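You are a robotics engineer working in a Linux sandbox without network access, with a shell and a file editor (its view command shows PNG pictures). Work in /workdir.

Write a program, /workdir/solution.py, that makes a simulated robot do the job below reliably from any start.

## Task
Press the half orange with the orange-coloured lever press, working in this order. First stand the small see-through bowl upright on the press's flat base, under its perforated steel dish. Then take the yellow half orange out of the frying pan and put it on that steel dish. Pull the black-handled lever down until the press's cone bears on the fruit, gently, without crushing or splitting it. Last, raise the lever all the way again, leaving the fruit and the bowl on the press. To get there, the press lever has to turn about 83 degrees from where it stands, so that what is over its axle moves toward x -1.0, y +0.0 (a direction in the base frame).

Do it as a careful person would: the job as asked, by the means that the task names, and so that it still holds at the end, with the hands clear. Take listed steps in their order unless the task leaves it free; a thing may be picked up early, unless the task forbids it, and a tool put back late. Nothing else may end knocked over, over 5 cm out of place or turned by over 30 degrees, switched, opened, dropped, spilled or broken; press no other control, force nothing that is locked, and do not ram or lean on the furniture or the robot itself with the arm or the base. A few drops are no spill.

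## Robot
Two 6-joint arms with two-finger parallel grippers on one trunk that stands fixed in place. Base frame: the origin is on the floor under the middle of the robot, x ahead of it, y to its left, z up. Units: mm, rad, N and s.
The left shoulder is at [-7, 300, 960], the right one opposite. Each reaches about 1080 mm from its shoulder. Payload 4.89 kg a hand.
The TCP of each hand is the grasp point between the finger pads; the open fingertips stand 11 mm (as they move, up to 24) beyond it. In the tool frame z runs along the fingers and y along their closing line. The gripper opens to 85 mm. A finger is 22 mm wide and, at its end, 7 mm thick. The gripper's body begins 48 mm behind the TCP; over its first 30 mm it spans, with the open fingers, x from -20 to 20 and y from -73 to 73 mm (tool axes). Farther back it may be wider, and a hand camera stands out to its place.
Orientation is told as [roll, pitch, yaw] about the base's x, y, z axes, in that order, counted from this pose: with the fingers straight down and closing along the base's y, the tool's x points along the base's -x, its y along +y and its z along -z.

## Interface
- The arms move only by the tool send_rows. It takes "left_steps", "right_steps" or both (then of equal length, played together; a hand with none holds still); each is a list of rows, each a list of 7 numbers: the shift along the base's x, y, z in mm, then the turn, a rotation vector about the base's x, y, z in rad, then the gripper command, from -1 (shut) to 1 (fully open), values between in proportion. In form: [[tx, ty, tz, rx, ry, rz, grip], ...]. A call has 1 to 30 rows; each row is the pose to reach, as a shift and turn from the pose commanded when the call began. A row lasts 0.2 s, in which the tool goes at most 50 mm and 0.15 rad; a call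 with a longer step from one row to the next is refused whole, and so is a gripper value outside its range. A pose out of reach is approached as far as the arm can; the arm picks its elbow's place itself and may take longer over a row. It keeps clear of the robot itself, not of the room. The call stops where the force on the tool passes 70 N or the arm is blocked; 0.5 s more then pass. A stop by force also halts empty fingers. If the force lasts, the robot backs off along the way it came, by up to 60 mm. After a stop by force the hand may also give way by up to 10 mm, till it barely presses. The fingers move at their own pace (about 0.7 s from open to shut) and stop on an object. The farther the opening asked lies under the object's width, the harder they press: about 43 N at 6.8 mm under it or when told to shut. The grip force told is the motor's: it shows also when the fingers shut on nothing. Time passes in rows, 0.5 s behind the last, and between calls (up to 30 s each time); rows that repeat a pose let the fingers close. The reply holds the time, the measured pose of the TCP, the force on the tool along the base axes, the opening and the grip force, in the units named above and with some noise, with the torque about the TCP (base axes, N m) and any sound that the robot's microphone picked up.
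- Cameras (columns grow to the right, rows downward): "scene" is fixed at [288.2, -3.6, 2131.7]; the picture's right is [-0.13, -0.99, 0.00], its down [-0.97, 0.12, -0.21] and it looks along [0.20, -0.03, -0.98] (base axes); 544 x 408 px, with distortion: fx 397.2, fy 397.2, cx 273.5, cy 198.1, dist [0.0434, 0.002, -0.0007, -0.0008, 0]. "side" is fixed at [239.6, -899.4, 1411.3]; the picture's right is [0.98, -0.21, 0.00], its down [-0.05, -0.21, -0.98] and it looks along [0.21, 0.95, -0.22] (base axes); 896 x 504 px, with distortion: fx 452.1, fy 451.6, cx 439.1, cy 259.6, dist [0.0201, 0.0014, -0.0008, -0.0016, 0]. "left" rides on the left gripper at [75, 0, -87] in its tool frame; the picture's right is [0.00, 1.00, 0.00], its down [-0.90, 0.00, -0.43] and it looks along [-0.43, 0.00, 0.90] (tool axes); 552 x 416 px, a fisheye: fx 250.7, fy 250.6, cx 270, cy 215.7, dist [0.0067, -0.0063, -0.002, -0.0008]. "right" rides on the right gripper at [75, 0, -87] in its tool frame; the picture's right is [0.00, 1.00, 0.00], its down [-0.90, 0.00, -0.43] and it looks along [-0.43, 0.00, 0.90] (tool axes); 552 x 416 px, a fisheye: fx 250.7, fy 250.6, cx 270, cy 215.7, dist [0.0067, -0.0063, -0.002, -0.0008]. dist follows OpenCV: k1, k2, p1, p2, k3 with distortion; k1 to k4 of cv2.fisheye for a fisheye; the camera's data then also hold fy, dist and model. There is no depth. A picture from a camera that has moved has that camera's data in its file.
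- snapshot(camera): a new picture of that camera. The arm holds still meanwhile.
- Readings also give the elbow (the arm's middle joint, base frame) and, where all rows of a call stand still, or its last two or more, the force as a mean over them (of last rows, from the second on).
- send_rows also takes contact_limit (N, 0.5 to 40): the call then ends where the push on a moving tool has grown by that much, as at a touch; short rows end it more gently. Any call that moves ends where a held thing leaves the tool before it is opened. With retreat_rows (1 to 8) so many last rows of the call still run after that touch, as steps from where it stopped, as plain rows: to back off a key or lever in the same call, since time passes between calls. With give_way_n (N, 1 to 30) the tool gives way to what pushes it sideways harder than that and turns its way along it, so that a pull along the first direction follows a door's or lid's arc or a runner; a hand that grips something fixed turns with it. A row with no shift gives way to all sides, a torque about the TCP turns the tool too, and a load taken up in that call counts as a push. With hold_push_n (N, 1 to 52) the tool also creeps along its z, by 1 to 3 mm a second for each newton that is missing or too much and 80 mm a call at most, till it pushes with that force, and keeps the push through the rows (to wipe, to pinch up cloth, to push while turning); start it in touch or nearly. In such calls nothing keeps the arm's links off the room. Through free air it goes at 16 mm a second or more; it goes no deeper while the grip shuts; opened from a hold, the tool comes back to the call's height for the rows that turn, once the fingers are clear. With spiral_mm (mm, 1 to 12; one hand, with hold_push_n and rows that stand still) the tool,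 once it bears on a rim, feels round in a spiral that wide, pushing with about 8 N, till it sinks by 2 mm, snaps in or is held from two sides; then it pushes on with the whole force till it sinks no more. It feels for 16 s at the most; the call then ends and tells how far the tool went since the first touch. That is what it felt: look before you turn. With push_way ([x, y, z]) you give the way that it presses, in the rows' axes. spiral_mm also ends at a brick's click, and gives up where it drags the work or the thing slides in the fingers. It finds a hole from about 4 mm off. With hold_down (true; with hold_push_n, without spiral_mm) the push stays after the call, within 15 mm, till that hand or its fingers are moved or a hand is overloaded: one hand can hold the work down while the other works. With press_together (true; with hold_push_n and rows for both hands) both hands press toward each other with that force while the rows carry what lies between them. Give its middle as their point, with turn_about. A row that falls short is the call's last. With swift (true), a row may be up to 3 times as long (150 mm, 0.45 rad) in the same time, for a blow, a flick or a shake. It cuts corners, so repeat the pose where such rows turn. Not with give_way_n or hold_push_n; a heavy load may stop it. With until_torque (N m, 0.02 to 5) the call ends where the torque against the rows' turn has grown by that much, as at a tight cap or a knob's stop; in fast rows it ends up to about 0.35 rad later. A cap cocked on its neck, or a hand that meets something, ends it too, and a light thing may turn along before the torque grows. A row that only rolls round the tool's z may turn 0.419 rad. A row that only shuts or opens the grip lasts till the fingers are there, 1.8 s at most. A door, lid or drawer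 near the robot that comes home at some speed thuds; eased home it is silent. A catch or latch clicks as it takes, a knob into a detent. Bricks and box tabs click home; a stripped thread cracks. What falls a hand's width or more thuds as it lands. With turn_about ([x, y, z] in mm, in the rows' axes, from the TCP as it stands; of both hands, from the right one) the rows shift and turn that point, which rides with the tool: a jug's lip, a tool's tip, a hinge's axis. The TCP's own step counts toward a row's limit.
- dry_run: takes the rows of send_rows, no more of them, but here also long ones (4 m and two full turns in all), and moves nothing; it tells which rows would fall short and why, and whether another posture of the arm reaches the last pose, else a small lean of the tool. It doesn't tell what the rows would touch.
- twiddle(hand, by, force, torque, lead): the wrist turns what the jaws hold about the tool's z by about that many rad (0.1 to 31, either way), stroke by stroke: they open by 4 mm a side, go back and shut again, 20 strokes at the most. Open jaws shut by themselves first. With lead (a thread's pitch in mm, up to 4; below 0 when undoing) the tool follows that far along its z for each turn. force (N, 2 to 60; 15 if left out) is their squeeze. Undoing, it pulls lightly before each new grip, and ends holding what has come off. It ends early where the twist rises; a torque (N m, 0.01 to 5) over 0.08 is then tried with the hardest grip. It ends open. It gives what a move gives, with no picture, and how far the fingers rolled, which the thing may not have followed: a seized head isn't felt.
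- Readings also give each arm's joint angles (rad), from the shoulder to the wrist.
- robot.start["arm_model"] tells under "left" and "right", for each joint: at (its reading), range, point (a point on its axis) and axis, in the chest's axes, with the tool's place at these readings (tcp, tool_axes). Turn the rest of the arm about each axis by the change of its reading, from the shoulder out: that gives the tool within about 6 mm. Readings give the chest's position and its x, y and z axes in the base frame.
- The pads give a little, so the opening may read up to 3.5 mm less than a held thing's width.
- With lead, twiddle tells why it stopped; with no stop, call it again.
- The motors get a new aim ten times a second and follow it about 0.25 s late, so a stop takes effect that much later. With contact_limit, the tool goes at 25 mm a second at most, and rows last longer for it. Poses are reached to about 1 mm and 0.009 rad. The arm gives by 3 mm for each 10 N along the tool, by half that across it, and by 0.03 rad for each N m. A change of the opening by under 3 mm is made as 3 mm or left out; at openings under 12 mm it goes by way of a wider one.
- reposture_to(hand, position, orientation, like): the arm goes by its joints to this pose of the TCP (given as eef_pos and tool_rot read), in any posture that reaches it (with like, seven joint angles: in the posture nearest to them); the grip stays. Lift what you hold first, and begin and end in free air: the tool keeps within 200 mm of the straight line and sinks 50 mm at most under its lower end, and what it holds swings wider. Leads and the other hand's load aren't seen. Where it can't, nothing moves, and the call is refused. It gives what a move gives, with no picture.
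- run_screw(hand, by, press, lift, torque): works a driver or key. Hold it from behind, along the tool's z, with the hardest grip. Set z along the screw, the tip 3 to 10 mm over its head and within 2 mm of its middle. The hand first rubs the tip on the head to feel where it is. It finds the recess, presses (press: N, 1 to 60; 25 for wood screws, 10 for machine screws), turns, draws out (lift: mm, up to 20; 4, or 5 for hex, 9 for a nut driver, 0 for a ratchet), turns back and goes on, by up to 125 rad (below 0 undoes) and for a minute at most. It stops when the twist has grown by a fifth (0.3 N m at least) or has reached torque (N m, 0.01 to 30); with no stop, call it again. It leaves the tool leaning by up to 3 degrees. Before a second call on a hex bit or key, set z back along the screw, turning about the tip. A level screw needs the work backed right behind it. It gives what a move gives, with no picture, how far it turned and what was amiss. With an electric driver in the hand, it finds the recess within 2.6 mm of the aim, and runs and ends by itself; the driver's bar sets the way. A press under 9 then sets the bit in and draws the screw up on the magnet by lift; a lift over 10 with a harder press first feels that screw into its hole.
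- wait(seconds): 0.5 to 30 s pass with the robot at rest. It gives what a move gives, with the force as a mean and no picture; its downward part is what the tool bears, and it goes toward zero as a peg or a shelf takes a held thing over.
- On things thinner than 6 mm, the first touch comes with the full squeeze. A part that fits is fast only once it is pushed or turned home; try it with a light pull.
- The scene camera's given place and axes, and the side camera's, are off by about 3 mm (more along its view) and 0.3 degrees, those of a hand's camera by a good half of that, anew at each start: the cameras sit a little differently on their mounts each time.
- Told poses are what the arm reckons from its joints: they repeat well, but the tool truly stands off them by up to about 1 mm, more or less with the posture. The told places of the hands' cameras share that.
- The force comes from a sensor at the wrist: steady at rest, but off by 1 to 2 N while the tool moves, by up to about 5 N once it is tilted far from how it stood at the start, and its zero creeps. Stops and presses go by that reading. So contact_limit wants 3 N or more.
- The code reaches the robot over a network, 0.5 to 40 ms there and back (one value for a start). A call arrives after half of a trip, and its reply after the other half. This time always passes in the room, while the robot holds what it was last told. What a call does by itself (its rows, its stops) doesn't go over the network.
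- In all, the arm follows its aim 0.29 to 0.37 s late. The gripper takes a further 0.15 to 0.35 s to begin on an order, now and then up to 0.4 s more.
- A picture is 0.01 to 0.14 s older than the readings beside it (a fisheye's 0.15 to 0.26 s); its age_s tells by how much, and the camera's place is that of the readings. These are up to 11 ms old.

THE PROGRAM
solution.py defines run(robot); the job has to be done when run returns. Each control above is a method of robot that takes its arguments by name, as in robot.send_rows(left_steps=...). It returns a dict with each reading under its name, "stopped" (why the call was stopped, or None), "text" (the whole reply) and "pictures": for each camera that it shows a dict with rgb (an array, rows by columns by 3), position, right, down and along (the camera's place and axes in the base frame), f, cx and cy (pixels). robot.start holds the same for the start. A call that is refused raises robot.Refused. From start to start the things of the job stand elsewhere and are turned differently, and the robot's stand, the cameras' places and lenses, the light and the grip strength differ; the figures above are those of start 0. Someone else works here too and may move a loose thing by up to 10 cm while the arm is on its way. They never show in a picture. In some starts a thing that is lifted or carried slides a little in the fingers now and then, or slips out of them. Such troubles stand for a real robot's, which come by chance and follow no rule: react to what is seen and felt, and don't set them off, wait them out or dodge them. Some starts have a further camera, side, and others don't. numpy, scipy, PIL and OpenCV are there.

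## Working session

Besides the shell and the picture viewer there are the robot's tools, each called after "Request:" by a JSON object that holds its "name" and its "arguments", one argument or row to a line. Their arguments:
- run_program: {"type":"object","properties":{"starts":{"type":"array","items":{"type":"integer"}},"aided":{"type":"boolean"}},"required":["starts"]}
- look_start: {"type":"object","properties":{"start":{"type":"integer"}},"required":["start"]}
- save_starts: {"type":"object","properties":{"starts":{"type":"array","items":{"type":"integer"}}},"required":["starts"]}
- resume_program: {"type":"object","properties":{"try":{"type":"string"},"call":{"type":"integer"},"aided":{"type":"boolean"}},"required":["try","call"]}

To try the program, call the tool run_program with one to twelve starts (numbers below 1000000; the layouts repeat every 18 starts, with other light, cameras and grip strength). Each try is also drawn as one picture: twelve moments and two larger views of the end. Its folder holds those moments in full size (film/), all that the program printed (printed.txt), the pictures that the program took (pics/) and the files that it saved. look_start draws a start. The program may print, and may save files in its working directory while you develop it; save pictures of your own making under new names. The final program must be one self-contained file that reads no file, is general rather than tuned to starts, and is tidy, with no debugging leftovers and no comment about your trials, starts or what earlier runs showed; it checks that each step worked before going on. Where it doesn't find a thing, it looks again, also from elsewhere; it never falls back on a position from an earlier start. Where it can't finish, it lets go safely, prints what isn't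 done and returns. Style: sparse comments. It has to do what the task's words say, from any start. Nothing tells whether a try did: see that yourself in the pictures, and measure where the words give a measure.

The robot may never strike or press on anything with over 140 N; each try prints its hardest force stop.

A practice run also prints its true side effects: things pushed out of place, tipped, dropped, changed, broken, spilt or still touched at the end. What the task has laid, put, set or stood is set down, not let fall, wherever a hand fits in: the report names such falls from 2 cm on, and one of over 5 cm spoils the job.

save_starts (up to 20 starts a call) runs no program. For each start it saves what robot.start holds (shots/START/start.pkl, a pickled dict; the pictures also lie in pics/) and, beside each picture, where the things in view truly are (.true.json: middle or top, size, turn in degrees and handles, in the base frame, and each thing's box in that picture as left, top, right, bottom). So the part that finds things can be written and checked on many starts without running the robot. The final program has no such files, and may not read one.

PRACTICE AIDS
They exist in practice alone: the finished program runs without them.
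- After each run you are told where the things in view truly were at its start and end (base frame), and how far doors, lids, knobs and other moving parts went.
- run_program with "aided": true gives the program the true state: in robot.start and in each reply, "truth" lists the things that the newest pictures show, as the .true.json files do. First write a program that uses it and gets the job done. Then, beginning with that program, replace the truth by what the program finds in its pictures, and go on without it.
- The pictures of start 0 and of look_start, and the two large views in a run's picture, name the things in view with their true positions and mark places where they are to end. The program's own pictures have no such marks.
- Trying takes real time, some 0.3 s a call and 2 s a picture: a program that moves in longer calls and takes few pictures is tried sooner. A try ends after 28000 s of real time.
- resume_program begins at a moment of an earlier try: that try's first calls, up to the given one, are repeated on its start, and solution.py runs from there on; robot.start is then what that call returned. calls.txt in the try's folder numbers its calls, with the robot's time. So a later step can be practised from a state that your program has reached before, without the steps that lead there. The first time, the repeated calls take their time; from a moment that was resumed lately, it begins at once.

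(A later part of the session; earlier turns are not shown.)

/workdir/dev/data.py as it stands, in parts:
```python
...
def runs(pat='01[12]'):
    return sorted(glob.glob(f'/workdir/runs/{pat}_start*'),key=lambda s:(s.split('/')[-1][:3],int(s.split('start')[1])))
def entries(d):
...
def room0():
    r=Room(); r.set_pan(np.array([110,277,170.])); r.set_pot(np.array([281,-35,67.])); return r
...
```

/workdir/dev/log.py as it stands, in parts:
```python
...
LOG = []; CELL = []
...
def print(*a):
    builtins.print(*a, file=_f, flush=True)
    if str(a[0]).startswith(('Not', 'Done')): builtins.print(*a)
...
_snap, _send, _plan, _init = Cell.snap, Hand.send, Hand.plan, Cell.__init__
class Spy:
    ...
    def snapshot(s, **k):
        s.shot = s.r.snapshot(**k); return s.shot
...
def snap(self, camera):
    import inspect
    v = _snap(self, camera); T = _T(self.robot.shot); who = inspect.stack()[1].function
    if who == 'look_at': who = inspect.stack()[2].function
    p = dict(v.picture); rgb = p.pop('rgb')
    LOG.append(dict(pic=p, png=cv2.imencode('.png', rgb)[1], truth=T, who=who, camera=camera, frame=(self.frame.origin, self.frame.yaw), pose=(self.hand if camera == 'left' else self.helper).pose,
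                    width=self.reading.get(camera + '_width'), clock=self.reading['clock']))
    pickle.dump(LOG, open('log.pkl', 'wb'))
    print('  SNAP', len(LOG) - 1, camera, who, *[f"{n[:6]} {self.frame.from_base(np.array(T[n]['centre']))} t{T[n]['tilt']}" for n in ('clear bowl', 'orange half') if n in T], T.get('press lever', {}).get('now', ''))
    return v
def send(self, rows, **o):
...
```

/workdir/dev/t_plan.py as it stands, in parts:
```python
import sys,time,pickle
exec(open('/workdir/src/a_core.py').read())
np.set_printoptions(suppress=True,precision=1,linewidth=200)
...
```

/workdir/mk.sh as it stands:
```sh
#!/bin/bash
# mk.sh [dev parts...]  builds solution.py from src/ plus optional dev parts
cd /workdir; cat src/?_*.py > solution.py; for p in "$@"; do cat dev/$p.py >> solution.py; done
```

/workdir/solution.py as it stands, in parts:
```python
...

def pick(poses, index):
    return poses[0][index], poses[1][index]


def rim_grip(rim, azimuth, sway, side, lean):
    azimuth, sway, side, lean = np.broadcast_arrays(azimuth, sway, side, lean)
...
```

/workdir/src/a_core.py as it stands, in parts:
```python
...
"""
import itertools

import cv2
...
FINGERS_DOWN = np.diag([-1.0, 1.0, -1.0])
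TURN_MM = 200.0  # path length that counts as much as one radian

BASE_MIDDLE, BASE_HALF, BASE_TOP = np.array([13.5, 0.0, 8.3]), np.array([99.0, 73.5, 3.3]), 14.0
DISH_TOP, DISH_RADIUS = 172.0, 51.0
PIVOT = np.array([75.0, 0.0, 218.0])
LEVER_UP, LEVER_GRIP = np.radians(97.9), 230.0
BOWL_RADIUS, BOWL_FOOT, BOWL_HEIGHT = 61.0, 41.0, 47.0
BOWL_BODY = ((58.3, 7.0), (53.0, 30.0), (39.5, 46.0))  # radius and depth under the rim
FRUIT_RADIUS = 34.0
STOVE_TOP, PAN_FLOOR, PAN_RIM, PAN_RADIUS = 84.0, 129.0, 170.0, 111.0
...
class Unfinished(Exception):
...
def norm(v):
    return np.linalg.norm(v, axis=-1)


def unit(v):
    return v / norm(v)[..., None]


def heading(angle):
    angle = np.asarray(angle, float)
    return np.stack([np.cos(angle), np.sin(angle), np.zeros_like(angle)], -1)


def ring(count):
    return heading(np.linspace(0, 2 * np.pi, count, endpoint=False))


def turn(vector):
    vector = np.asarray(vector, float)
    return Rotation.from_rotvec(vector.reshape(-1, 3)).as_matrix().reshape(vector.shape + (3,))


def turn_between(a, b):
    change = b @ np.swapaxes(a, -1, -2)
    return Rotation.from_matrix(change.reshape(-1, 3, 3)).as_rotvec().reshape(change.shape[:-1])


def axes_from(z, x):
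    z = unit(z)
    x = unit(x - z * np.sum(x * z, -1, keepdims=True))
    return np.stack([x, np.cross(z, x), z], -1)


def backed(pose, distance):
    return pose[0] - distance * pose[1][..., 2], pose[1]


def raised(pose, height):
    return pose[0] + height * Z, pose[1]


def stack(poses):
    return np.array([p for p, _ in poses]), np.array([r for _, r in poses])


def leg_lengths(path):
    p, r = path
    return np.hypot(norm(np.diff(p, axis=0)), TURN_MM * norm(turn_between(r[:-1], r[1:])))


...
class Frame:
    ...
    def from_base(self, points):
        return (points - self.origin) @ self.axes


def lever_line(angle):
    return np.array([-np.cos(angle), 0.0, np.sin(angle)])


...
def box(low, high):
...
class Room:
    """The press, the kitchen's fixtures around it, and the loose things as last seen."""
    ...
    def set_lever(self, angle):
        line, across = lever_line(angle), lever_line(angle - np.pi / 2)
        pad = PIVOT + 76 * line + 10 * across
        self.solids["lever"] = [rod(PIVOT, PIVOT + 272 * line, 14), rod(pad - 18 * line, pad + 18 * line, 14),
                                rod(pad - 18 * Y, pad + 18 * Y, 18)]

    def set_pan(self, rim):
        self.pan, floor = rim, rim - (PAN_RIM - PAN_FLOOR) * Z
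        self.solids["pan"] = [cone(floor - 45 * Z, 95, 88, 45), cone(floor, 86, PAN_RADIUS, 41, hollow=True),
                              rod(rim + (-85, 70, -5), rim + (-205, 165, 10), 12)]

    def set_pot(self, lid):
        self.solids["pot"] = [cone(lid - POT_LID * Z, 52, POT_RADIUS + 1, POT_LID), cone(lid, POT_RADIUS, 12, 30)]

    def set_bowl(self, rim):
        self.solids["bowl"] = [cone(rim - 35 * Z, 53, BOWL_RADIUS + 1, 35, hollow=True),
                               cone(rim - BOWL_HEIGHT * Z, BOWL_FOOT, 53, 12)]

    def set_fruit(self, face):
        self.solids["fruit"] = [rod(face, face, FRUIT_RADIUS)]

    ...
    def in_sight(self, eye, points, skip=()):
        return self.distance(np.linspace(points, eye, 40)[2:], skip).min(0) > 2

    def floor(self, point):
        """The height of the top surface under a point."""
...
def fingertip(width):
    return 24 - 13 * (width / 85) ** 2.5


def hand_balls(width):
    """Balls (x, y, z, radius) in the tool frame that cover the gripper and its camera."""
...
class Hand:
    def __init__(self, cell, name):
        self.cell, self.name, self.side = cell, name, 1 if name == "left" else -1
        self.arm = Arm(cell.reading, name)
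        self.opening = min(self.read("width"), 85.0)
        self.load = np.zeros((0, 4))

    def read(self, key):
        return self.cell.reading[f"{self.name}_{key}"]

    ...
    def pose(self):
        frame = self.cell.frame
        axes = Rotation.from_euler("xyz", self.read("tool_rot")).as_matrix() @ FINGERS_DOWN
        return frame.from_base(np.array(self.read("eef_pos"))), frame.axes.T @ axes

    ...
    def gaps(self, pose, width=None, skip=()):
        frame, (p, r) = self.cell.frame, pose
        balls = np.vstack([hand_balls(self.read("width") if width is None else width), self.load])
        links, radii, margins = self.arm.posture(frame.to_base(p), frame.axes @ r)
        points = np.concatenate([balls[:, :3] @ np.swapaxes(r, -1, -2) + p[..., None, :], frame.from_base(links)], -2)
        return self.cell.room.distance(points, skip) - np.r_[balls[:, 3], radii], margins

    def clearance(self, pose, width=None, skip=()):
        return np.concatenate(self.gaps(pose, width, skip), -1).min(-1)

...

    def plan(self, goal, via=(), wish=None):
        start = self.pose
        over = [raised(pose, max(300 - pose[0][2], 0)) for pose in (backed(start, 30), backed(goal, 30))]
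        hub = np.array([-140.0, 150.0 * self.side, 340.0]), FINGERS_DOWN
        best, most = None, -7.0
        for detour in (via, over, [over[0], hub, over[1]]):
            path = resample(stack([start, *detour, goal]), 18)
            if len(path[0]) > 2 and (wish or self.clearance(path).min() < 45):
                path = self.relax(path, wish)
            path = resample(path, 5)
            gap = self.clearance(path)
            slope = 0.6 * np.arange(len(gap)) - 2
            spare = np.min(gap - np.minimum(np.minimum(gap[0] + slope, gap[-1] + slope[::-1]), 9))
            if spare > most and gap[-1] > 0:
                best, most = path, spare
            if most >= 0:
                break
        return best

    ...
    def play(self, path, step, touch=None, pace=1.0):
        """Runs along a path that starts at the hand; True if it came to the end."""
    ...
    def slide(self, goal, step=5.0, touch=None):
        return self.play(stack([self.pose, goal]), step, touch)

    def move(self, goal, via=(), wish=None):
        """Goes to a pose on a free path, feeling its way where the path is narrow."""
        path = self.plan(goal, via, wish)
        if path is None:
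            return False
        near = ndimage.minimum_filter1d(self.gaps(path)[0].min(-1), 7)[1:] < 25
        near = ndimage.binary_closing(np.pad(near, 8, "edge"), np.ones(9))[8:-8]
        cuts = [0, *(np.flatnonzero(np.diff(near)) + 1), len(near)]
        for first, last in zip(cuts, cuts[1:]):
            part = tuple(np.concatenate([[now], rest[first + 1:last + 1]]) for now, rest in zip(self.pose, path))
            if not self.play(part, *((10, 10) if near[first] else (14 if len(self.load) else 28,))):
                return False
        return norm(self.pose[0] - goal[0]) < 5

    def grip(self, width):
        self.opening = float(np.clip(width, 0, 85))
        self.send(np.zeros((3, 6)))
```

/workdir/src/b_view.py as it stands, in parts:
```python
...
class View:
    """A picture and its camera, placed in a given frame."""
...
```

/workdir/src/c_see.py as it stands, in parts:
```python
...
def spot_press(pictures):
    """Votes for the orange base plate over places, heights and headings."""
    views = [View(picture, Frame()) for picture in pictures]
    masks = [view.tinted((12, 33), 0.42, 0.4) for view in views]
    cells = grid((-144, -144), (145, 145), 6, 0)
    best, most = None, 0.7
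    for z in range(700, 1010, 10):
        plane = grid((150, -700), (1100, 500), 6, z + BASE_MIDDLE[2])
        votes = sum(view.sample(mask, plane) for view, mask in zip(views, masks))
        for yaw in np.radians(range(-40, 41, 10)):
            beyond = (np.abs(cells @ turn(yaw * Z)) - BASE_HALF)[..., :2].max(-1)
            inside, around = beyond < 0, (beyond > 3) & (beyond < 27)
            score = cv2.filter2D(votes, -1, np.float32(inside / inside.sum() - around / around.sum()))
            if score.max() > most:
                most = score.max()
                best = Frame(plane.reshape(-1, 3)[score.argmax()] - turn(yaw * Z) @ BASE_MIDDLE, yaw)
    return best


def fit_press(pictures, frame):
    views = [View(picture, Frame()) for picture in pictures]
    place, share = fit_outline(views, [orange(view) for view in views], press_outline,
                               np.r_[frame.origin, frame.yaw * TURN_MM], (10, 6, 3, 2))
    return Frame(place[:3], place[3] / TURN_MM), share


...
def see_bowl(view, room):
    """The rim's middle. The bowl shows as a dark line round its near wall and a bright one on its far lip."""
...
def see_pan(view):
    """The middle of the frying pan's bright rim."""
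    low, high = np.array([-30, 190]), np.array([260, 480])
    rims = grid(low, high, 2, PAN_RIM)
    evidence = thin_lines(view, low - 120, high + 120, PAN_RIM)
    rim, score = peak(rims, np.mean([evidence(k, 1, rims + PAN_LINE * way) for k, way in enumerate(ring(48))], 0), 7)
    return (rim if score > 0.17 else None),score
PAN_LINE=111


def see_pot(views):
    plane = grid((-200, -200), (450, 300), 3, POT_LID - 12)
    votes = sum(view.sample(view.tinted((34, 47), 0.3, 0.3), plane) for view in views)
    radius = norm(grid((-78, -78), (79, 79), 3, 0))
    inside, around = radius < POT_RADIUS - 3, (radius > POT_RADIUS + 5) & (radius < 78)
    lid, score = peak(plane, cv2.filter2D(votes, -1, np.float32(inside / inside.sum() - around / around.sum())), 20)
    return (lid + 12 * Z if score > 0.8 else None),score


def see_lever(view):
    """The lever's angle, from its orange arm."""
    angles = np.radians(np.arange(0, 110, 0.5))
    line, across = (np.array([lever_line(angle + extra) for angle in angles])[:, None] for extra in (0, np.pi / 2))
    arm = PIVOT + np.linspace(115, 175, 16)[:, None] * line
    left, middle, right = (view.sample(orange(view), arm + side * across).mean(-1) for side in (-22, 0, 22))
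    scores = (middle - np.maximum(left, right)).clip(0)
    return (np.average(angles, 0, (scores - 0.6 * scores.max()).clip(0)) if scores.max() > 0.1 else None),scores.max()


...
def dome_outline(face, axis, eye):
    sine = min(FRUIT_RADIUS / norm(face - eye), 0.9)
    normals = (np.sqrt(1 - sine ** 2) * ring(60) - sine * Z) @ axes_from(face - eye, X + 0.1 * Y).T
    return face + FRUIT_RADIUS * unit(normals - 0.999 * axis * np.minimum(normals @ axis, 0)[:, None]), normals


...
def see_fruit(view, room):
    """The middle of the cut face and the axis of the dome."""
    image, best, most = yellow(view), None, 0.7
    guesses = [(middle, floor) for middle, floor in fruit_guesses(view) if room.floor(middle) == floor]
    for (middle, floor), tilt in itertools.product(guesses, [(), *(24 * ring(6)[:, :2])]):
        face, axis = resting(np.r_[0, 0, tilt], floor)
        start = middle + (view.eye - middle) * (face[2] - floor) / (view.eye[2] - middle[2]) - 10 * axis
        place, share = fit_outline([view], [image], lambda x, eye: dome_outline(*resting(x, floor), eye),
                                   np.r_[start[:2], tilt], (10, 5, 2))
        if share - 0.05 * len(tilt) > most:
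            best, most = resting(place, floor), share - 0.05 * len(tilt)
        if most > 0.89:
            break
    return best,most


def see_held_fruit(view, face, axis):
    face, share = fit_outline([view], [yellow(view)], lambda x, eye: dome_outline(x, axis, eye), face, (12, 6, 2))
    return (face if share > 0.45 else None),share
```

```bash
cd /workdir && cp src/d_job.py dev/old_job.py && python3 - <<'E'
s=open('src/c_see.py').read()
s=s.replace("rims + PAN_LINE * way","rims + PAN_RADIUS * way").replace("    return (rim if score > 0.17 else None),score\nPAN_LINE=111\n","    return rim if score > 0.17 else None\n")
s=s.replace("    return (lid + 12 * Z if score > 0.8 else None),score","    return lid + 12 * Z if score > 0.8 else None")
s=s.replace("    return (np.average(angles, 0, (scores - 0.6 * scores.max()).clip(0)) if scores.max() > 0.1 else None),scores.max()","    return np.average(angles, 0, (scores - 0.6 * scores.max()).clip(0)) + 0.04 if scores.max() > 0.15 else None")
s=s.replace('"""The lever\'s angle, from its orange arm."""','"""The angle of the lever\'s handle, from the orange arm that carries it."""')
s=s.replace("    return best,most\n","    return best\n").replace("    return (face if share > 0.45 else None),share","    return face if share > 0.45 else None")
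s=s.replace("    return face + FRUIT_RADIUS * unit(normals - 0.999 * axis * np.minimum(normals @ axis, 0)[:, None]), normals",
"    ways = unit(normals - 0.999 * axis * np.minimum(normals @ axis, 0)[:, None])\n    return face + (FRUIT_RADIUS - 0.6) * ways, normals")
open('src/c_see.py','w').write(s)

s=open('src/a_core.py').read()
s=s.replace('''    def plan(self, goal, via=(), wish=None):
        start = self.pose
''','''    def plan(self, start, goal, via=(), wish=None):
''')
a=s.index("    def move(self, goal"); b=s.index("    def grip(self")
s=s[:a]+'''    def follow(self, path):
        """Runs along a planned path, feeling its way where it is narrow."""
        near = ndimage.minimum_filter1d(self.gaps(path)[0].min(-1), 7)[1:] < 25
        near = ndimage.binary_closing(np.pad(near, 8, "edge"), np.ones(9))[8:-8]
        cuts = [0, *(np.flatnonzero(np.diff(near)) + 1), len(near)]
        for first, last in zip(cuts, cuts[1:]):
            part = tuple(np.concatenate([[now], rest[first + 1:last + 1]]) for now, rest in zip(self.pose, path))
            if not self.play(part, *((10, 10) if near[first] else (14 if len(self.load) else 28,))):
                self.slide(pick(path, max(np.argmin(norm(path[0] - self.pose[0])) - 2, 0)))
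                return False
        return norm(self.pose[0] - path[0][-1]) < 5

    def move(self, goal, via=(), wish=None):
        path = self.plan(self.pose, goal, via, wish)
        return path is not None and self.follow(path)

'''+s[b:]
s=s.replace('''def leg_lengths(path):''','''def pick(poses, index):
    return poses[0][index], poses[1][index]


def leg_lengths(path):''')
open('src/a_core.py','w').write(s)
E
cat > src/d_job.py <<'E'


# ---------------------------------------------------------------- the job

BOWL_PLACE = np.array([-6.0, 0.0, BASE_TOP + BOWL_HEIGHT])
FRUIT_PLACE = np.array([0.0, 0.0, DISH_TOP])
WALL_LEAN = np.radians(15)  # lean of the fingers at which the pinched bowl hangs level
PROP_TILT = np.radians(25)  # tilt of the fruit when it leans on the pan's wall
FRUIT_PINCH, LEVER_PUSH = 10.0, 8.0  # N
REST = np.array([-120.0, 120.0, 330.0]), FINGERS_DOWN


def choices(*ranges):
    return np.array(list(itertools.product(*ranges)), float).T


def rim_grip(rim, azimuth, sway, side, lean):
    azimuth, sway, side, lean = np.broadcast_arrays(azimuth, sway, side, lean)
    sway, side, lean = sway[..., None], side[..., None], lean[..., None]
    out, along = heading(azimuth), heading(azimuth + np.pi / 2)
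    down = -out * np.sin(lean) - Z * np.cos(lean)
    return rim + (BOWL_RADIUS - 1) * out - 4 * Z, axes_from(down * np.cos(sway) - along * np.sin(sway), side * along)


def handle_grip(angle):
    line, across = lever_line(angle), lever_line(angle - np.pi / 2)
    z = unit(-Y - 0.18 * across - 0.47 * line)
    return PIVOT + LEVER_GRIP * line + 3 * z, axes_from(z, -line)


class Cell:
    def __init__(self, robot):
        self.robot, self.reading = robot, robot.start
        self.frame, self.room = Frame(), Room()
        self.hand, self.helper = Hand(self, "left"), Hand(self, "right")

    def snap(self, camera):
        return View(self.robot.snapshot(camera=camera)["pictures"][camera], self.frame)

    def look_at(self, target, size, distance, used, skip):
        """Takes a picture of a spot from a free place that is not near the used ones."""
        azimuth, rise, roll = choices(np.radians(range(0, 360, 30)), np.radians([30, 45, 60, 72, 84]),
                                      np.radians(range(0, 360, 45)))
        away = heading(azimuth) * np.cos(rise)[:, None] + Z * np.sin(rise)[:, None]
        eyes = target + distance * away
        axes = axes_from(-away, heading(roll)) @ turn(0.14 * Y)
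        poses = eyes - axes @ HAND_CAMERA, axes
        sight = self.room.in_sight(eyes[::8, None], target + size * ring(12), skip).mean(-1).repeat(8)
        p, r = self.hand.pose
        travel = norm(poses[0] - p) + TURN_MM * norm(turn_between(r, axes))
        gap = self.hand.clearance(poses)
        score = 100 * sight + 25 * rise + 0.5 * np.minimum(gap, 45) - 0.04 * travel - 1e3 * (gap < 18)
        for eye in used:
            score -= 60 * np.exp(-(norm(eyes - eye) / 110) ** 2)
        for index in np.argsort(-score)[:4]:
            if gap[index] >= 18 and self.hand.move(pick(poses, index)):
                break
        return self.snap("left")

    def search(self, name, notice, spots, size, distance):
        """Looks at one spot after another, each time from a new place, until the thing is noticed."""
        used = []
        for spot in spots:
            view = self.look_at(np.array(spot, float), size, distance, used, (name,))
            used.append(view.eye)
            if notice(view):
                return
        raise Unfinished(f"the {name} is not to be seen")


class Job(Cell):
    def __init__(self, robot):
        super().__init__(robot)
        self.bowl = self.fruit = self.dome = self.lever = None
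        self.steps = {"stand the bowl under the dish": self.place_bowl,
                      "put the fruit on the dish": self.place_fruit,
                      "press the fruit and raise the lever": self.press,
                      "leave bowl and fruit on the press": self.check}

    def find_press(self):
        pictures = [picture for name, picture in self.robot.start["pictures"].items() if name != "side"]
        for shift in ((0, 120, 0), (0, -180, 0), (-80, 120, 0), None):
            frame = spot_press(pictures)
            if frame is not None:
                frame, share = fit_press(pictures, frame)
                if share > 0.25:
                    self.frame = frame
                    return pictures
            if shift is None:
                raise Unfinished("the press is not to be seen")
            for hand in (self.hand, self.helper):
                hand.slide((hand.pose[0] + np.multiply(shift, (1, hand.side, 1)), hand.pose[1]), 20, touch=10)
            pictures = [self.snap(camera).picture for camera in ("scene", "left", "right")]

    def survey(self):
        pictures = self.find_press()
        self.room.set_pan_anywhere()
        self.helper.move((np.array([-40.0, -215.0, 215.0]), axes_from(Y, Z)),
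                         via=[(np.array([-180.0, -200.0, 390.0]), FINGERS_DOWN)])
        pictures.append(self.snap("right").picture)
        self.hand.move((np.array([0.0, 140.0, 340.0]), turn(-0.3 * Y) @ FINGERS_DOWN))
        pictures.append(self.snap("left").picture)
        self.frame, share = fit_press([picture for picture in pictures if picture.get("model") == "fisheye"], self.frame)
        if share < 0.3:
            raise Unfinished("the press could not be measured")
        views = [View(picture, self.frame) for picture in pictures]
        lid = see_pot(views)
        if lid is not None:
            self.room.set_pot(lid)
        if not self.notice_pan(views[-1]):
            self.search("pan", self.notice_pan, [(110, y, PAN_RIM) for y in (300, 250, 400)], PAN_RADIUS, 280)
        self.notice_bowl(views[-1])
        self.notice_fruit(views[-1])

    def notice_pan(self, view):
        rim = see_pan(view)
        if rim is not None:
            self.room.set_pan(rim)
        return rim is not None

    # ------------------------------------------------------------ bowl

    def notice_bowl(self, view):
        rim = see_bowl(view, self.room)
        if rim is not None:
            self.bowl = rim
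            self.room.set_bowl(rim)
        return rim is not None

    def find_bowl(self):
        spots = [] if self.bowl is None else [self.bowl] * 2
        spots += [(x, y, BOWL_HEIGHT) for x, y in ((220, 80), (0, 40), (120, 100), (220, 80), (-20, 0))]
        self.search("bowl", self.notice_bowl, spots, BOWL_RADIUS, 290)

    def bowl_placed(self):
        return norm(self.bowl - BOWL_PLACE) < 20 and self.bowl[2] > BOWL_PLACE[2] - 1

    def bowl_route(self, option):
        """A path for the bowl from just above where it stands to just before its place, and the grip there."""
        hand, (azimuth, sway, side, _) = self.hand, option
        p, r = rim_grip(self.bowl, azimuth, sway, side, WALL_LEAN)
        wall = np.vstack([(radius + 2) * ring(20) - (depth - 2) * Z for radius, depth in BOWL_BODY])
        rim, upright = (self.bowl - p) @ r, r[2]

        def level_and_low(pose):
            height = (pose[0] + pose[1] @ rim)[..., 2]
            return 12 * (1 - (pose[1] @ upright)[..., 2]) + 2e-5 * (height - 80) ** 2

        ends = np.radians(range(100, 231, 10))
        places = rim_grip(BOWL_PLACE + 6 * heading(ends), ends, sway, side, WALL_LEAN + 0.09)
        gap = hand.clearance(places, 8, ("base", "bowl"))
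        end = np.argmax(gap - 1.2 * np.abs(ends - 2.8) - 1.5 * np.abs(ends - azimuth))
        place = pick(places, end)
        outside = place[0] + 28 * heading(ends[end]) + 16 * Z, place[1]
        turns = np.radians([165, 150, 145]) if azimuth > 1.7 else (azimuth, azimuth, (azimuth + ends[end]) / 2)
        via = [rim_grip(np.array(spot), angle, sway, side, WALL_LEAN)
               for spot, angle in zip([(140, 95, 140), (50, 95, 120), (-30, 60, 85)], turns) if spot[0] < self.bowl[0] - 30]
        load = np.c_[(self.bowl + wall - p) @ r, np.full(len(wall), 3.0)]
        with hand.carrying("bowl", load, 8):
            path = hand.plan(raised(rim_grip(self.bowl, *option), 22), outside, via, level_and_low)
        return path and (path, place, load)

    def bowl_grips(self):
        options = choices(np.radians(range(-90, 270, 10)), np.radians(range(-20, 21, 5)), (1, -1), np.radians([11, 15]))
        grips = rim_grip(self.bowl, *options)
        gap = np.min([self.hand.clearance(backed(grips, back), 38, ("counter", "base", "bowl"))
                      for back in (0, 25, 50)], 0)
        azimuth, sway, side, lean = options
        score = np.minimum(gap, 28) - 20 * np.abs(sway + 0.1) - 25 * (WALL_LEAN - lean) + 3 * side - 5 * np.abs(azimuth - 2.8)
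        score[gap < 4] = -np.inf
        for _ in range(5):
            best = np.argmax(score)
            if gap[best] < 4:
                return
            yield options[:, best]
            score[(np.abs(azimuth - azimuth[best]) < 0.3) & (side == side[best])] = -np.inf

    def reach_bowl(self):
        """Hovers over the rim and looks once more; gives the grip and the route if the bowl is still there."""
        for option in self.bowl_grips():
            route = self.bowl_route(option)
            if route and self.hand.move(backed(rim_grip(self.bowl, *option), 50)):
                expected = self.bowl
                if self.notice_bowl(self.snap("left")) and norm(self.bowl - expected) < 8:
                    return rim_grip(self.bowl, *option), route
                break
        return None

    def take_bowl(self, grip):
        hand = self.hand
        if hand.play(stack([hand.pose, backed(grip, 35), grip]), 5, touch=4):
            hand.grip(0)
            if 3 < hand.read("width") < 16:
                return True
            hand.grip(38)
        hand.slide(backed(hand.pose, 45), touch=8)
        return False

    def carry_bowl(self, path, place, load):
        hand = self.hand
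        with hand.carrying("bowl", load):
            return (hand.slide(pick(path, 0), touch=8) and hand.follow(path)
                    and hand.slide(raised(place, 3), step=3, touch=5))

    def release_bowl(self):
        hand = self.hand
        if hand.read("width") > 3:
            hand.slide(raised(hand.pose, 35 - hand.pose[0][2]), step=2, touch=3.5)
        hand.grip(24)
        p, r = hand.pose
        out = unit(r[:, 1] * (1, 1, 0)) * -np.sign(r[2, 1])
        self.bowl = p - (BOWL_RADIUS - 1) * out + 4 * Z
        self.room.set_bowl(self.bowl)
        tipping = [turn(angle * np.cross(Z, out)) @ r for angle in (0.25, 0.4)]
        if not hand.move(backed((p + 22 * Z, tipping[1]), 45), via=[(p + 16 * Z + 2 * out, tipping[0])]):
            hand.slide(backed(hand.pose, 45), touch=6)
        self.bowl[2] = self.room.floor(self.bowl * (1, 1, 0)) + BOWL_HEIGHT

    def place_bowl(self):
        for _ in range(8):
            self.find_bowl()
            if self.bowl_placed():
                return
            self.hand.grip(38)
            reached = self.reach_bowl()
            if reached and self.take_bowl(reached[0]):
                self.carry_bowl(*reached[1])
                self.release_bowl()
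        raise Unfinished("the bowl could not be brought to its place")

    # ------------------------------------------------------------ fruit

    def notice_fruit(self, view):
        seen = see_fruit(view, self.room)
        if seen is not None:
            self.fruit, self.dome = seen
            self.room.set_fruit(self.fruit)
        return seen is not None

    def find_fruit(self):
        pan = self.room.pan - 30 * Z
        spots = [] if self.fruit is None else [self.fruit + 15 * Z] * 2
        spots += [pan, pan, (0, 60, 60), (220, 80, 20), (0, 240, STOVE_TOP), FRUIT_PLACE + 15 * Z]
        self.search("fruit", lambda view: self.notice_pan(view) | 1 and self.notice_fruit(view), spots, FRUIT_RADIUS, 230)

    def fruit_placed(self):
        return norm(self.fruit - FRUIT_PLACE) < 8 and self.dome[2] > 0.95

    def dome_grip(self, point, axis, width):
        """The freest grip along a dome's axis with the fingers closing along a level line."""
        grips = np.tile(point, (36, 1)), axes_from(np.tile(-axis, (36, 1)), ring(36))
        gap = np.min([self.hand.clearance(backed(grips, back), width, ("fruit",)) for back in (12, 30, 50)], 0)
        gap += np.minimum(self.hand.gaps(backed(grips, 40), width, ("fruit",))[0].min(-1), 30)
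        return pick(grips, np.argmax(gap - 3 * norm(turn_between(FINGERS_DOWN, grips[1])) - 200 * np.abs(grips[1][:, 2, 1])))

    def pinch(self):
        """Closes on the fruit firmly enough to lift it and too lightly to hurt it."""
        hand, width = self.hand, 2 * FRUIT_RADIUS - 6
        for _ in range(5):
            hand.grip(width)
            force = hand.read("gripper_force")
            if abs(force - FRUIT_PINCH) < 2.5:
                return True
            hand.grip(width + 7)
            width += (force - FRUIT_PINCH) / 3
        return False

    def holds_fruit(self):
        return self.hand.read("gripper_force") > 2

    def take_fruit(self):
        hand, expected = self.hand, self.fruit
        hand.grip(85)
        grip = self.dome_grip(self.fruit + fingertip(76) * self.dome, self.dome, 85)
        if not (hand.move(backed(grip, 45)) and self.notice_fruit(self.snap("left"))) or norm(self.fruit - expected) > 10:
            return False
        grip = self.fruit + fingertip(76) * self.dome, axes_from(-self.dome, grip[1][:, 0])
        if hand.play(stack([hand.pose, backed(grip, 30), backed(grip, 20)]), 5, touch=4):
            hand.grip(76)
            hand.slide(backed(grip, -8), step=1, touch=3)
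            if (hand.pose[0] - grip[0]) @ self.dome < 8:
                hand.slide(backed(hand.pose, fingertip(64) - fingertip(76) - 1))
                if self.pinch():
                    return True
        hand.grip(85)
        hand.slide(backed(hand.pose, 45), touch=8)
        return False

    def deepen_grip(self):
        """Lying flat, the fruit is only caught by its edge: lean it on the pan's wall and reach further round it."""
        hand = self.hand
        p, r = hand.pose
        depth = (self.fruit - p) @ r[:, 2]
        middle = self.room.pan - (PAN_RIM - PAN_FLOOR) * Z
        out = unit(-r[:, 0] * (1, 1, 0))
        level = axes_from(-Z, -out)
        tilted = turn(PROP_TILT * np.cross(out, Z)) @ level

        def leaning(radius, gap):
            return middle + radius * out + (FRUIT_RADIUS * np.sin(PROP_TILT) + gap) * Z - depth * tilted[:, 2], tilted

        if not hand.play(stack([hand.pose, raised(hand.pose, 8), leaning(40, 5), leaning(60, 3)]), 5, touch=6):
            return False
        hand.slide(leaning(80, 3), step=1.5, touch=3)
        hand.slide(raised(hand.pose, -7), step=1, touch=3)
        hand.grip(69)
        hand.slide(backed(hand.pose, -9), step=1, touch=3)
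        hand.grip(65.5)
        if not self.pinch():
            return False
        p = hand.pose[0]
        return hand.play(stack([hand.pose, (p + 6 * Z - 8 * out, tilted), (p + 14 * Z - 45 * out, level)]), 5, touch=6)

    def carry_fruit(self):
        hand = self.hand
        depth = fingertip(65) - 6
        place = self.dome_grip(FRUIT_PLACE + fingertip(65) * Z, Z, 72)
        over = raised(hand.pose, max(place[0][2] + 22 - hand.pose[0][2], 25))
        with hand.carrying("fruit", np.array([(*(26 * way[:2]), depth, 8) for way in ring(10)])):
            if not (hand.slide(raised(hand.pose, 12), touch=8)
                    and hand.move(raised(place, 14), [over], lambda pose: 12 * (1 + pose[1][..., 2, 2]))):
                return False
        face = see_held_fruit(self.snap("left"), hand.pose[0] - depth * Z, Z)
        if face is not None:
            hand.slide((hand.pose[0] + np.clip(FRUIT_PLACE - face, -8, 8) * (1, 1, 0), place[1]))
        return True

    def release_fruit(self):
        hand = self.hand
        p, r = hand.pose
        self.fruit = np.r_[p[:2], self.room.floor(p)]
        if self.holds_fruit():
            hand.slide(raised(hand.pose, self.fruit[2] + 6 - p[2]), step=1.5, touch=3)
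        hand.grip(76)
        hand.slide(backed(hand.pose, 38), touch=8)
        self.room.set_fruit(self.fruit)

    def place_fruit(self):
        for _ in range(8):
            self.find_fruit()
            if self.fruit_placed():
                return
            if self.take_fruit():
                if self.room.floor(self.fruit) != PAN_FLOOR or self.deepen_grip():
                    self.carry_fruit()
                self.release_fruit()
        raise Unfinished("the fruit could not be brought to its place")

    # ------------------------------------------------------------ lever

    def find_lever(self):
        def notice(view):
            self.lever = see_lever(view)
            return self.lever is not None

        if not notice(self.snap("right")):
            self.search("lever", notice, [PIVOT + 120 * lever_line(angle) for angle in (1.5, 1.0, 0.4)], 40, 300)
        if abs(self.lever - LEVER_UP) < 0.05:
            self.lever = LEVER_UP
        self.room.set_lever(self.lever)

    def swing(self, angle, step, touch):
        arc = np.linspace(self.lever, angle, int(abs(angle - self.lever) / 0.03) + 2)
        done = self.hand.play(stack([handle_grip(part) for part in arc]), step, touch)
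        self.hand.grip(self.hand.opening)
        x, _, z = backed(self.hand.pose, 3)[0] - PIVOT
        self.lever = np.arctan2(z, -x)
        return done

    def take_lever(self):
        hand = self.hand
        self.find_lever()
        hand.grip(70)
        if not hand.move(backed(handle_grip(self.lever), 60)):
            return False
        if not hand.slide(handle_grip(self.lever), touch=5):
            hand.slide(backed(handle_grip(self.lever), 60), touch=8)
            return False
        hand.grip(34)
        return True

    def lower_lever(self):
        """Brings the cone down on the fruit and holds a light push on it."""
        hand = self.hand
        if not self.swing(np.radians(22), 10, 12):
            return False
        free = hand.force[2]
        self.swing(np.radians(4), 2, 4)
        for _ in range(14):
            push = hand.force[2] - free
            if push > LEVER_PUSH - 1:
                self.reading = self.robot.wait(seconds=2)
                return self.lever < np.radians(17)
            self.swing(self.lever - min((LEVER_PUSH - push) / 2.5, 1.5) / LEVER_GRIP, 2, None)
        return False

    def raise_lever(self):
        self.swing(self.lever + 0.25, 3, None)
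        self.swing(LEVER_UP - 0.06, 10, 12)
        self.swing(LEVER_UP + 0.06, 2, 4)
        self.hand.grip(70)
        self.hand.slide(backed(self.hand.pose, 70), touch=8)
        self.find_lever()

    def press(self):
        pressed = False
        for _ in range(4):
            if not pressed and not (self.notice_bowl(self.snap("right")) and self.bowl_placed()):
                self.place_bowl()
            if self.take_lever():
                pressed = pressed or self.lower_lever()
                self.raise_lever()
                if pressed and self.lever == LEVER_UP:
                    return
                if not pressed:
                    self.place_fruit()
        raise Unfinished("the lever is not all the way up" if pressed else "the cone did not come to bear on the fruit")

    def check(self):
        self.find_fruit()
        self.find_bowl()
        if norm(self.fruit - FRUIT_PLACE) > 15 or not self.bowl_placed():
            raise Unfinished("bowl or fruit has left its place")

    def withdraw(self):
        if self.room.pan is not None:
            self.hand.move(REST)


def run(robot):
    job = Job(robot)
    try:
        job.survey()
        for name, step in list(job.steps.items()):
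            step()
            del job.steps[name]
    except (Unfinished, robot.Refused) as trouble:
        print(f"Not done: {'; '.join(job.steps)} ({trouble})")
    job.withdraw()
E
python3 - <<'E'
s=open('/workdir/src/a_core.py').read()
s=s.replace("import itertools\n","import contextlib\nimport itertools\n")
s=s.replace("TURN_MM = 200.0","HAND_CAMERA = np.array([75.0, 0.0, -87.0])\nTURN_MM = 200.0")
s=s.replace('''        self.load = np.zeros((0, 4))

''','''        self.load, self.load_width = np.zeros((0, 4)), None

    @contextlib.contextmanager
    def carrying(self, name, balls, width=None):
        """Counts a thing as part of the hand and not of the room."""
        solid = self.cell.room.solids.pop(name)
        self.load, self.load_width = balls, width
        yield
        self.load, self.load_width = balls[:0], None
        self.cell.room.solids[name] = solid

''')
s=s.replace('hand_balls(self.read("width") if width is None else width)','hand_balls(width or self.load_width or self.read("width"))')
s=s.replace('''    def set_pot(self''','''    def set_pan_anywhere(self):
        self.solids["pan"] = [box((-66, 160, 0), (295, 600, PAN_RIM + 20))]

    def set_pot(self''')
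open('/workdir/src/a_core.py','w').write(s)
E
cat > dev/t_route.py <<'E'
exec(open('/workdir/dev/data.py').read())
class FakeRobot:
    def __init__(s,n):
        s.start=pickle.load(open(f'/workdir/shots/{n}/start.pkl','rb')); s.T={}
        for f in glob.glob(f'/workdir/shots/{n}/pics/*.true.json'):
            for t in json.load(open(f))['things']: s.T[t['name']]=t
def fake(n):
    r=FakeRobot(n); j=Job(r); j.frame=Frame([*r.T['press dish']['top'][:2],860]); j.room.set_pan(np.array([110,275,170.])); j.room.set_pot(np.array([281,-35,67.]))
    j.reading['left_width']=38; return j
def test(n,xy,z=47):
    j=fake(n); j.bowl=np.array([*xy,z],float); j.room.set_bowl(j.bowl); t=time.time(); out=[]
    for o in j.bowl_grips():
        r=j.bowl_route(o); g=j.hand.clearance(rim_grip(j.bowl,*o),38,('counter','base','bowl'))
        if not r: out.append(f"[{np.degrees(o[0]):.0f} s{o[2]:.0f} NONE]"); continue
        path,place,load=r
        with j.hand.carrying('bowl',load,8): c=j.hand.clearance(path)
        up=rim_grip(j.bowl,*o[:3],WALL_LEAN)[1][2]; tilt=np.degrees(np.arccos((path[1]@up)[:,2].clip(-1,1))).max()
        out.append(f"[{np.degrees(o[0]):.0f} sw{np.degrees(o[1]):.0f} s{o[2]:.0f} g{g:.0f} | clr {c.min():.0f} mid {c[8:-8].min() if len(c)>17 else 0:.0f} top {path[0][:,2].max():.0f} len {len(c)*5} tilt {tilt:.0f} end {np.degrees(np.arctan2(place[0][1],place[0][0])):.0f}]"); break
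    print(n,j.frame.origin[:2],xy,*out,f'{time.time()-t:.1f}s',flush=True)
if __name__=='__main__':
    for n in (8,13):
        for xy in [(284,111),(250,105),(229,105),(208,105),(190,108),(172,105),(189,75),(179,61),(170,40),(168,75),(200,60),(220,75),(250,85)]: test(n,xy)
        for xy in [(-40,25),(-10,35),(-45,-20),(20,55),(0,-30)]: test(n,xy,61)
E
python3 dev/t_route.py
```

```text
8 [ 490. -110.] (284, 111) [200 sw-5 s1 g36 | clr -3 mid 12 top 147 len 515 tilt 9 end -171] 0.3s
8 [ 490. -110.] (250, 105) [200 sw-5 s1 g36 | clr 3 mid 11 top 146 len 490 tilt 9 end -171] 0.3s
8 [ 490. -110.] (229, 105) [200 sw-5 s1 g25 | clr 3 mid 10 top 145 len 480 tilt 10 end -171] 0.2s
8 [ 490. -110.] (208, 105) [200 sw-5 s1 g16 | clr 3 mid 9 top 143 len 470 tilt 11 end -171] 0.2s
8 [ 490. -110.] (190, 108) [210 sw-10 s1 g15 | clr -0 mid 9 top 142 len 490 tilt 10 end -162] 0.3s
8 [ 490. -110.] (172, 105) [-20 sw-5 s1 g24 | clr 3 mid 16 top 126 len 835 tilt 5 end 162] 0.6s
8 [ 490. -110.] (189, 75) [20 sw10 s-1 g25 | clr 15 mid 19 top 248 len 1100 tilt 5 end 162] 1.9s
8 [ 490. -110.] (179, 61) [30 s-1 NONE] [20 sw5 s1 g27 | clr 13 mid 13 top 129 len 790 tilt 7 end 162] 2.3s
8 [ 490. -110.] (170, 40) [20 sw5 s1 g29 | clr 11 mid 13 top 129 len 790 tilt 7 end 162] 0.4s
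8 [ 490. -110.] (168, 75) [20 sw5 s-1 g32 | clr 14 mid 18 top 248 len 1105 tilt 5 end 162] 2.4s
8 [ 490. -110.] (200, 60) [140 sw0 s1 g8 | clr 4 mid 8 top 245 len 675 tilt 5 end 162] 1.5s
8 [ 490. -110.] (220, 75) [190 sw-10 s1 g27 | clr 4 mid 12 top 142 len 450 tilt 8 end -171] 0.2s
8 [ 490. -110.] (250, 85) [190 sw-5 s1 g35 | clr 2 mid 11 top 144 len 475 tilt 9 end -171] 0.2s
8 [ 490. -110.] (-40, 25) [170 sw-20 s1 g28 | clr 18 mid 0 top 82 len 40 tilt 5 end 171] 0.0s
8 [ 490. -110.] (-10, 35) [160 sw-20 s1 g22 | clr 9 mid 0 top 85 len 55 tilt 5 end 162] 0.1s
8 [ 490. -110.] (-45, -20) [160 sw20 s1 g30 | clr 18 mid 0 top 85 len 50 tilt 5 end 162] 0.1s
8 [ 490. -110.] (20, 55) [150 sw-15 s1 g25 | clr -0 mid 25 top 92 len 120 tilt 5 end 162] 0.1s
8 [ 490. -110.] (0, -30) [200 sw20 s1 g19 | clr 1 mid 20 top 92 len 160 tilt 5 end 171] 0.1s
13 [ 590. -160.] (284, 111) [200 sw-5 s1 g36 | clr -3 mid 12 top 148 len 515 tilt 9 end -171] 0.3s
13 [ 590. -160.] (250, 105) [200 sw-5 s1 g36 | clr 3 mid 11 top 146 len 490 tilt 10 end -171] 0.2s
13 [ 590. -160.] (229, 105) [200 sw-5 s1 g25 | clr 3 mid 10 top 145 len 480 tilt 10 end -171] 0.2s
13 [ 590. -160.] (208, 105) [200 sw-5 s1 g16 | clr 3 mid 9 top 144 len 470 tilt 11 end -171] 0.2s
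13 [ 590. -160.] (190, 108) [210 sw-10 s1 g15 | clr -0 mid 9 top 142 len 490 tilt 11 end -162] 0.3s
13 [ 590. -160.] (172, 105) [210 sw-10 s-1 g7 | clr 3 mid 6 top 119 len 415 tilt 7 end -162] 1.7s
13 [ 590. -160.] (189, 75) [130 sw20 s1 g4 | clr 5 mid 5 top 247 len 670 tilt 5 end 152] 1.6s
13 [ 590. -160.] (179, 61) [30 sw15 s-1 g19 | clr 15 mid 16 top 240 len 1140 tilt 5 end 162] 1.9s
13 [ 590. -160.] (170, 40) [130 sw-5 s1 g11 | clr 10 mid 10 top 130 len 370 tilt 6 end 162] 0.1s
13 [ 590. -160.] (168, 75) [20 sw15 s-1 g19 | clr 14 mid 14 top 237 len 1120 tilt 6 end 162] 1.8s
13 [ 590. -160.] (200, 60) [140 sw0 s1 g8 | clr 4 mid 8 top 244 len 675 tilt 5 end 162] 1.2s
13 [ 590. -160.] (220, 75) [190 sw-10 s1 g27 | clr 4 mid 12 top 142 len 450 tilt 8 end -171] 0.2s
13 [ 590. -160.] (250, 85) [190 sw-5 s1 g35 | clr 2 mid 11 top 143 len 475 tilt 9 end -171] 0.2s
13 [ 590. -160.] (-40, 25) [170 sw-20 s1 g28 | clr 18 mid 0 top 82 len 40 tilt 5 end 171] 0.0s
13 [ 590. -160.] (-10, 35) [160 sw-20 s1 g22 | clr 9 mid 0 top 85 len 55 tilt 5 end 162] 0.1s
13 [ 590. -160.] (-45, -20) [160 sw20 s1 g30 | clr 18 mid 0 top 85 len 50 tilt 5 end 162] 0.1s
13 [ 590. -160.] (20, 55) [150 sw-15 s1 g25 | clr -0 mid 25 top 92 len 120 tilt 5 end 162] 0.1s
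13 [ 590. -160.] (0, -30) [200 sw20 s1 g19 | clr 1 mid 20 top 92 len 160 tilt 5 end 171] 0.1s
```

```bash
cd /workdir && python3 - <<'E'
s=open('src/d_job.py').read()
s=s.replace("gap - 1.2 * np.abs(ends - 2.8) - 1.5 * np.abs(ends - azimuth)","gap - 4 * np.abs(ends - 2.8) - np.abs(ends - azimuth)")
s=s.replace('''        for option in self.bowl_grips():
            route = self.bowl_route(option)
            if route and self.hand.move(backed(rim_grip(self.bowl, *option), 50)):''','''        for ceiling, option in itertools.product((170, 400), self.bowl_grips()):
            route = self.bowl_route(option)
            if route and route[0][0][:, 2].max() < ceiling and self.hand.move(backed(rim_grip(self.bowl, *option), 50)):''')
s=s.replace("lambda view: self.notice_pan(view) | 1 and self.notice_fruit(view)","self.notice_fruit").replace('''        seen = see_fruit(view, self.room)
''','''        self.notice_pan(view)
        seen = see_fruit(view, self.room)
''')
s=s.replace("        score[gap < 4] = -np.inf\n","        score[gap < 4] = -np.inf\n").replace("            if gap[best] < 4:\n","            if score[best] == -np.inf:\n")
open('src/d_job.py','w').write(s)
s=open('dev/log.py').read()
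s=s.replace("def plan(self, goal, via=(), wish=None):\n    t = time.time(); path = _plan(self, goal, via, wish)","def plan(self, start, goal, via=(), wish=None):\n    t = time.time(); path = _plan(self, start, goal, via, wish)")
s=s.replace("if who == 'look_at': who = inspect.stack()[2].function","if who == 'look_at': who = inspect.stack()[3].function")
s=s.replace("    pickle.dump(LOG, open('log.pkl', 'wb'))\n","    pickle.dump(LOG, open('log.pkl', 'wb'))\n    if 'press dish' in T and len(LOG) in (3, 4): print('  FRAME', self.frame.origin, np.degrees(self.frame.yaw), 'dish in it', self.frame.from_base(np.array(T['press dish']['top'])))\n")
s+='''def _wrap(name):
    f = globals()[name]
    def g(*a):
        t = time.time(); r = f(*a); print('  SEE', name[4:], np.degrees(r).round(1) if name == 'see_lever' and r is not None else r, f'{time.time()-t:.1f}s'); return r
    globals()[name] = g
for _n in ('see_bowl', 'see_fruit', 'see_held_fruit', 'see_pan', 'see_pot', 'see_lever'): _wrap(_n)
'''
open('dev/log.py','w').write(s)
E
cat > /tmp/a.py <<'E'
exec(open('/workdir/dev/data.py').read())
room=room0()
for d in runs()[::4]:
    for e in entries(d):
        if e['camera']=='left' and e['who'] in('find_bowl','find_fruit','press'):
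            p=see_pan(e['view'])
            if p is not None and norm(p-(110,275,170))>4: print(e['tag'],e['who'],p)
E
python3 /tmp/a.py; ./mk.sh log; python3 -c "import solution"; rm -f log.txt
```

```text
011_1:18 press [104.7 275.9 170. ]
011_5:18 press [104.  271.7 170. ]
012_9:18 press [106.  276.1 170. ]
012_13:18 press [105.9 274.  170. ]
012_17:2 find_bowl [106.  274.6 170. ]
012_17:9 find_fruit [106.9 272.1 170. ]
012_17:14 find_fruit [106.4 268.5 170. ]
012_17:18 press [104. 274. 170.]
```

Request:
{"name": "run_program", "arguments": {
  "starts": [0,8],
  "aided": true
}}

```text
start 0: the program ran to its end; ended at 287 s after 116 calls; force stops 0; side effects: none; picture: runs/017_start0/film.png
truly, at the start (base frame, mm): clear bowl middle [787.0, -49.0, 883.0], turned 98.0 degrees; press foot top [535.0, -160.0, 874.0], turned -90.0 degrees; orange half middle [650.0, 115.0, 1005.0], turned 0.0 degrees; press dish top [540.0, -160.0, 1032.0], turned -90.0 degrees; press lever middle [627.0, -160.0, 1221.0], turned to 95.0 degrees (shut 0.0, open 95.0); ginger root middle [663.0, -289.0, 1574.0], turned 60.0 degrees; steel plate middle [700.0, -300.0, 1570.0], turned 0.0 degrees; yellow-rimmed sieve middle [700.0, -334.0, 1610.0], turned -90.0 degrees
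truly, at the end (base frame, mm): clear bowl middle [528.0, -157.0, 897.0], turned 58.0 degrees; press foot top [535.0, -160.0, 874.0], turned -90.0 degrees; orange half middle [537.0, -161.0, 1048.0], turned -34.0 degrees; press dish top [540.0, -160.0, 1032.0], turned -90.0 degrees; press lever middle [627.0, -160.0, 1221.0], turned to 95.0 degrees (shut 0.0, open 95.0); citrus press middle [555.0, -160.0, 976.0], turned -90.0 degrees; frying pan middle [601.0, 158.0, 1016.0], turned 142.0 degrees; right stove knob middle [475.0, 155.0, 911.0], turned to 0.0 degrees (shut 0.0, open 160.0); salt bowl lid middle [822.0, -195.0, 939.0], turned 0.0 degrees; salt bowl middle [822.0, -195.0, 891.0], turned 0.0 degrees
truly, parts that move: press lever turns from 0 (shut) to 95 (open) degrees: 95 at the start, 9 to 95 on the way, 95 at the end; right stove knob turns from 0 (shut) to 160 (open) degrees: 0 at the start, 0 to 0 on the way, 0 at the end; big red cooker switch turns from 0 (shut) to 22 (open) degrees: 0 at the start, 0 to 0 on the way, 0 at the end

start 8: the program ran to its end; ended at 221 s after 83 calls; force stops 0; side effects: none; picture: runs/017_start8/film.png
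truly, at the start (base frame, mm): clear bowl middle [719.0, -5.0, 883.0], turned -7.0 degrees; press foot top [485.0, -110.0, 874.0], turned -90.0 degrees; orange half middle [600.0, 165.0, 1005.0], turned 0.0 degrees; press dish top [490.0, -110.0, 1032.0], turned -90.0 degrees; press lever middle [577.0, -110.0, 1221.0], turned to 95.0 degrees (shut 0.0, open 95.0); ginger root middle [613.0, -239.0, 1574.0], turned 60.0 degrees; steel plate middle [650.0, -250.0, 1570.0], turned 0.0 degrees; yellow-rimmed sieve middle [650.0, -284.0, 1610.0], turned -90.0 degrees
truly, at the end (base frame, mm): clear bowl middle [478.0, -109.0, 897.0], turned -50.0 degrees; press foot top [485.0, -110.0, 874.0], turned -90.0 degrees; orange half middle [488.0, -109.0, 1048.0], turned -39.0 degrees; press dish top [490.0, -110.0, 1032.0], turned -90.0 degrees; press lever middle [577.0, -110.0, 1221.0], turned to 95.0 degrees (shut 0.0, open 95.0); citrus press middle [505.0, -110.0, 976.0], turned -90.0 degrees; frying pan middle [546.0, 211.0, 1016.0], turned 142.0 degrees; right stove knob middle [425.0, 205.0, 911.0], turned to 0.0 degrees (shut 0.0, open 160.0); salt bowl lid middle [772.0, -145.0, 939.0], turned 0.0 degrees; salt bowl middle [772.0, -145.0, 891.0], turned 0.0 degrees
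truly, parts that move: press lever turns from 0 (shut) to 95 (open) degrees: 95 at the start, 9.4 to 95 on the way, 95 at the end; right stove knob turns from 0 (shut) to 160 (open) degrees: 0 at the start, 0 to 0 on the way, 0 at the end
```

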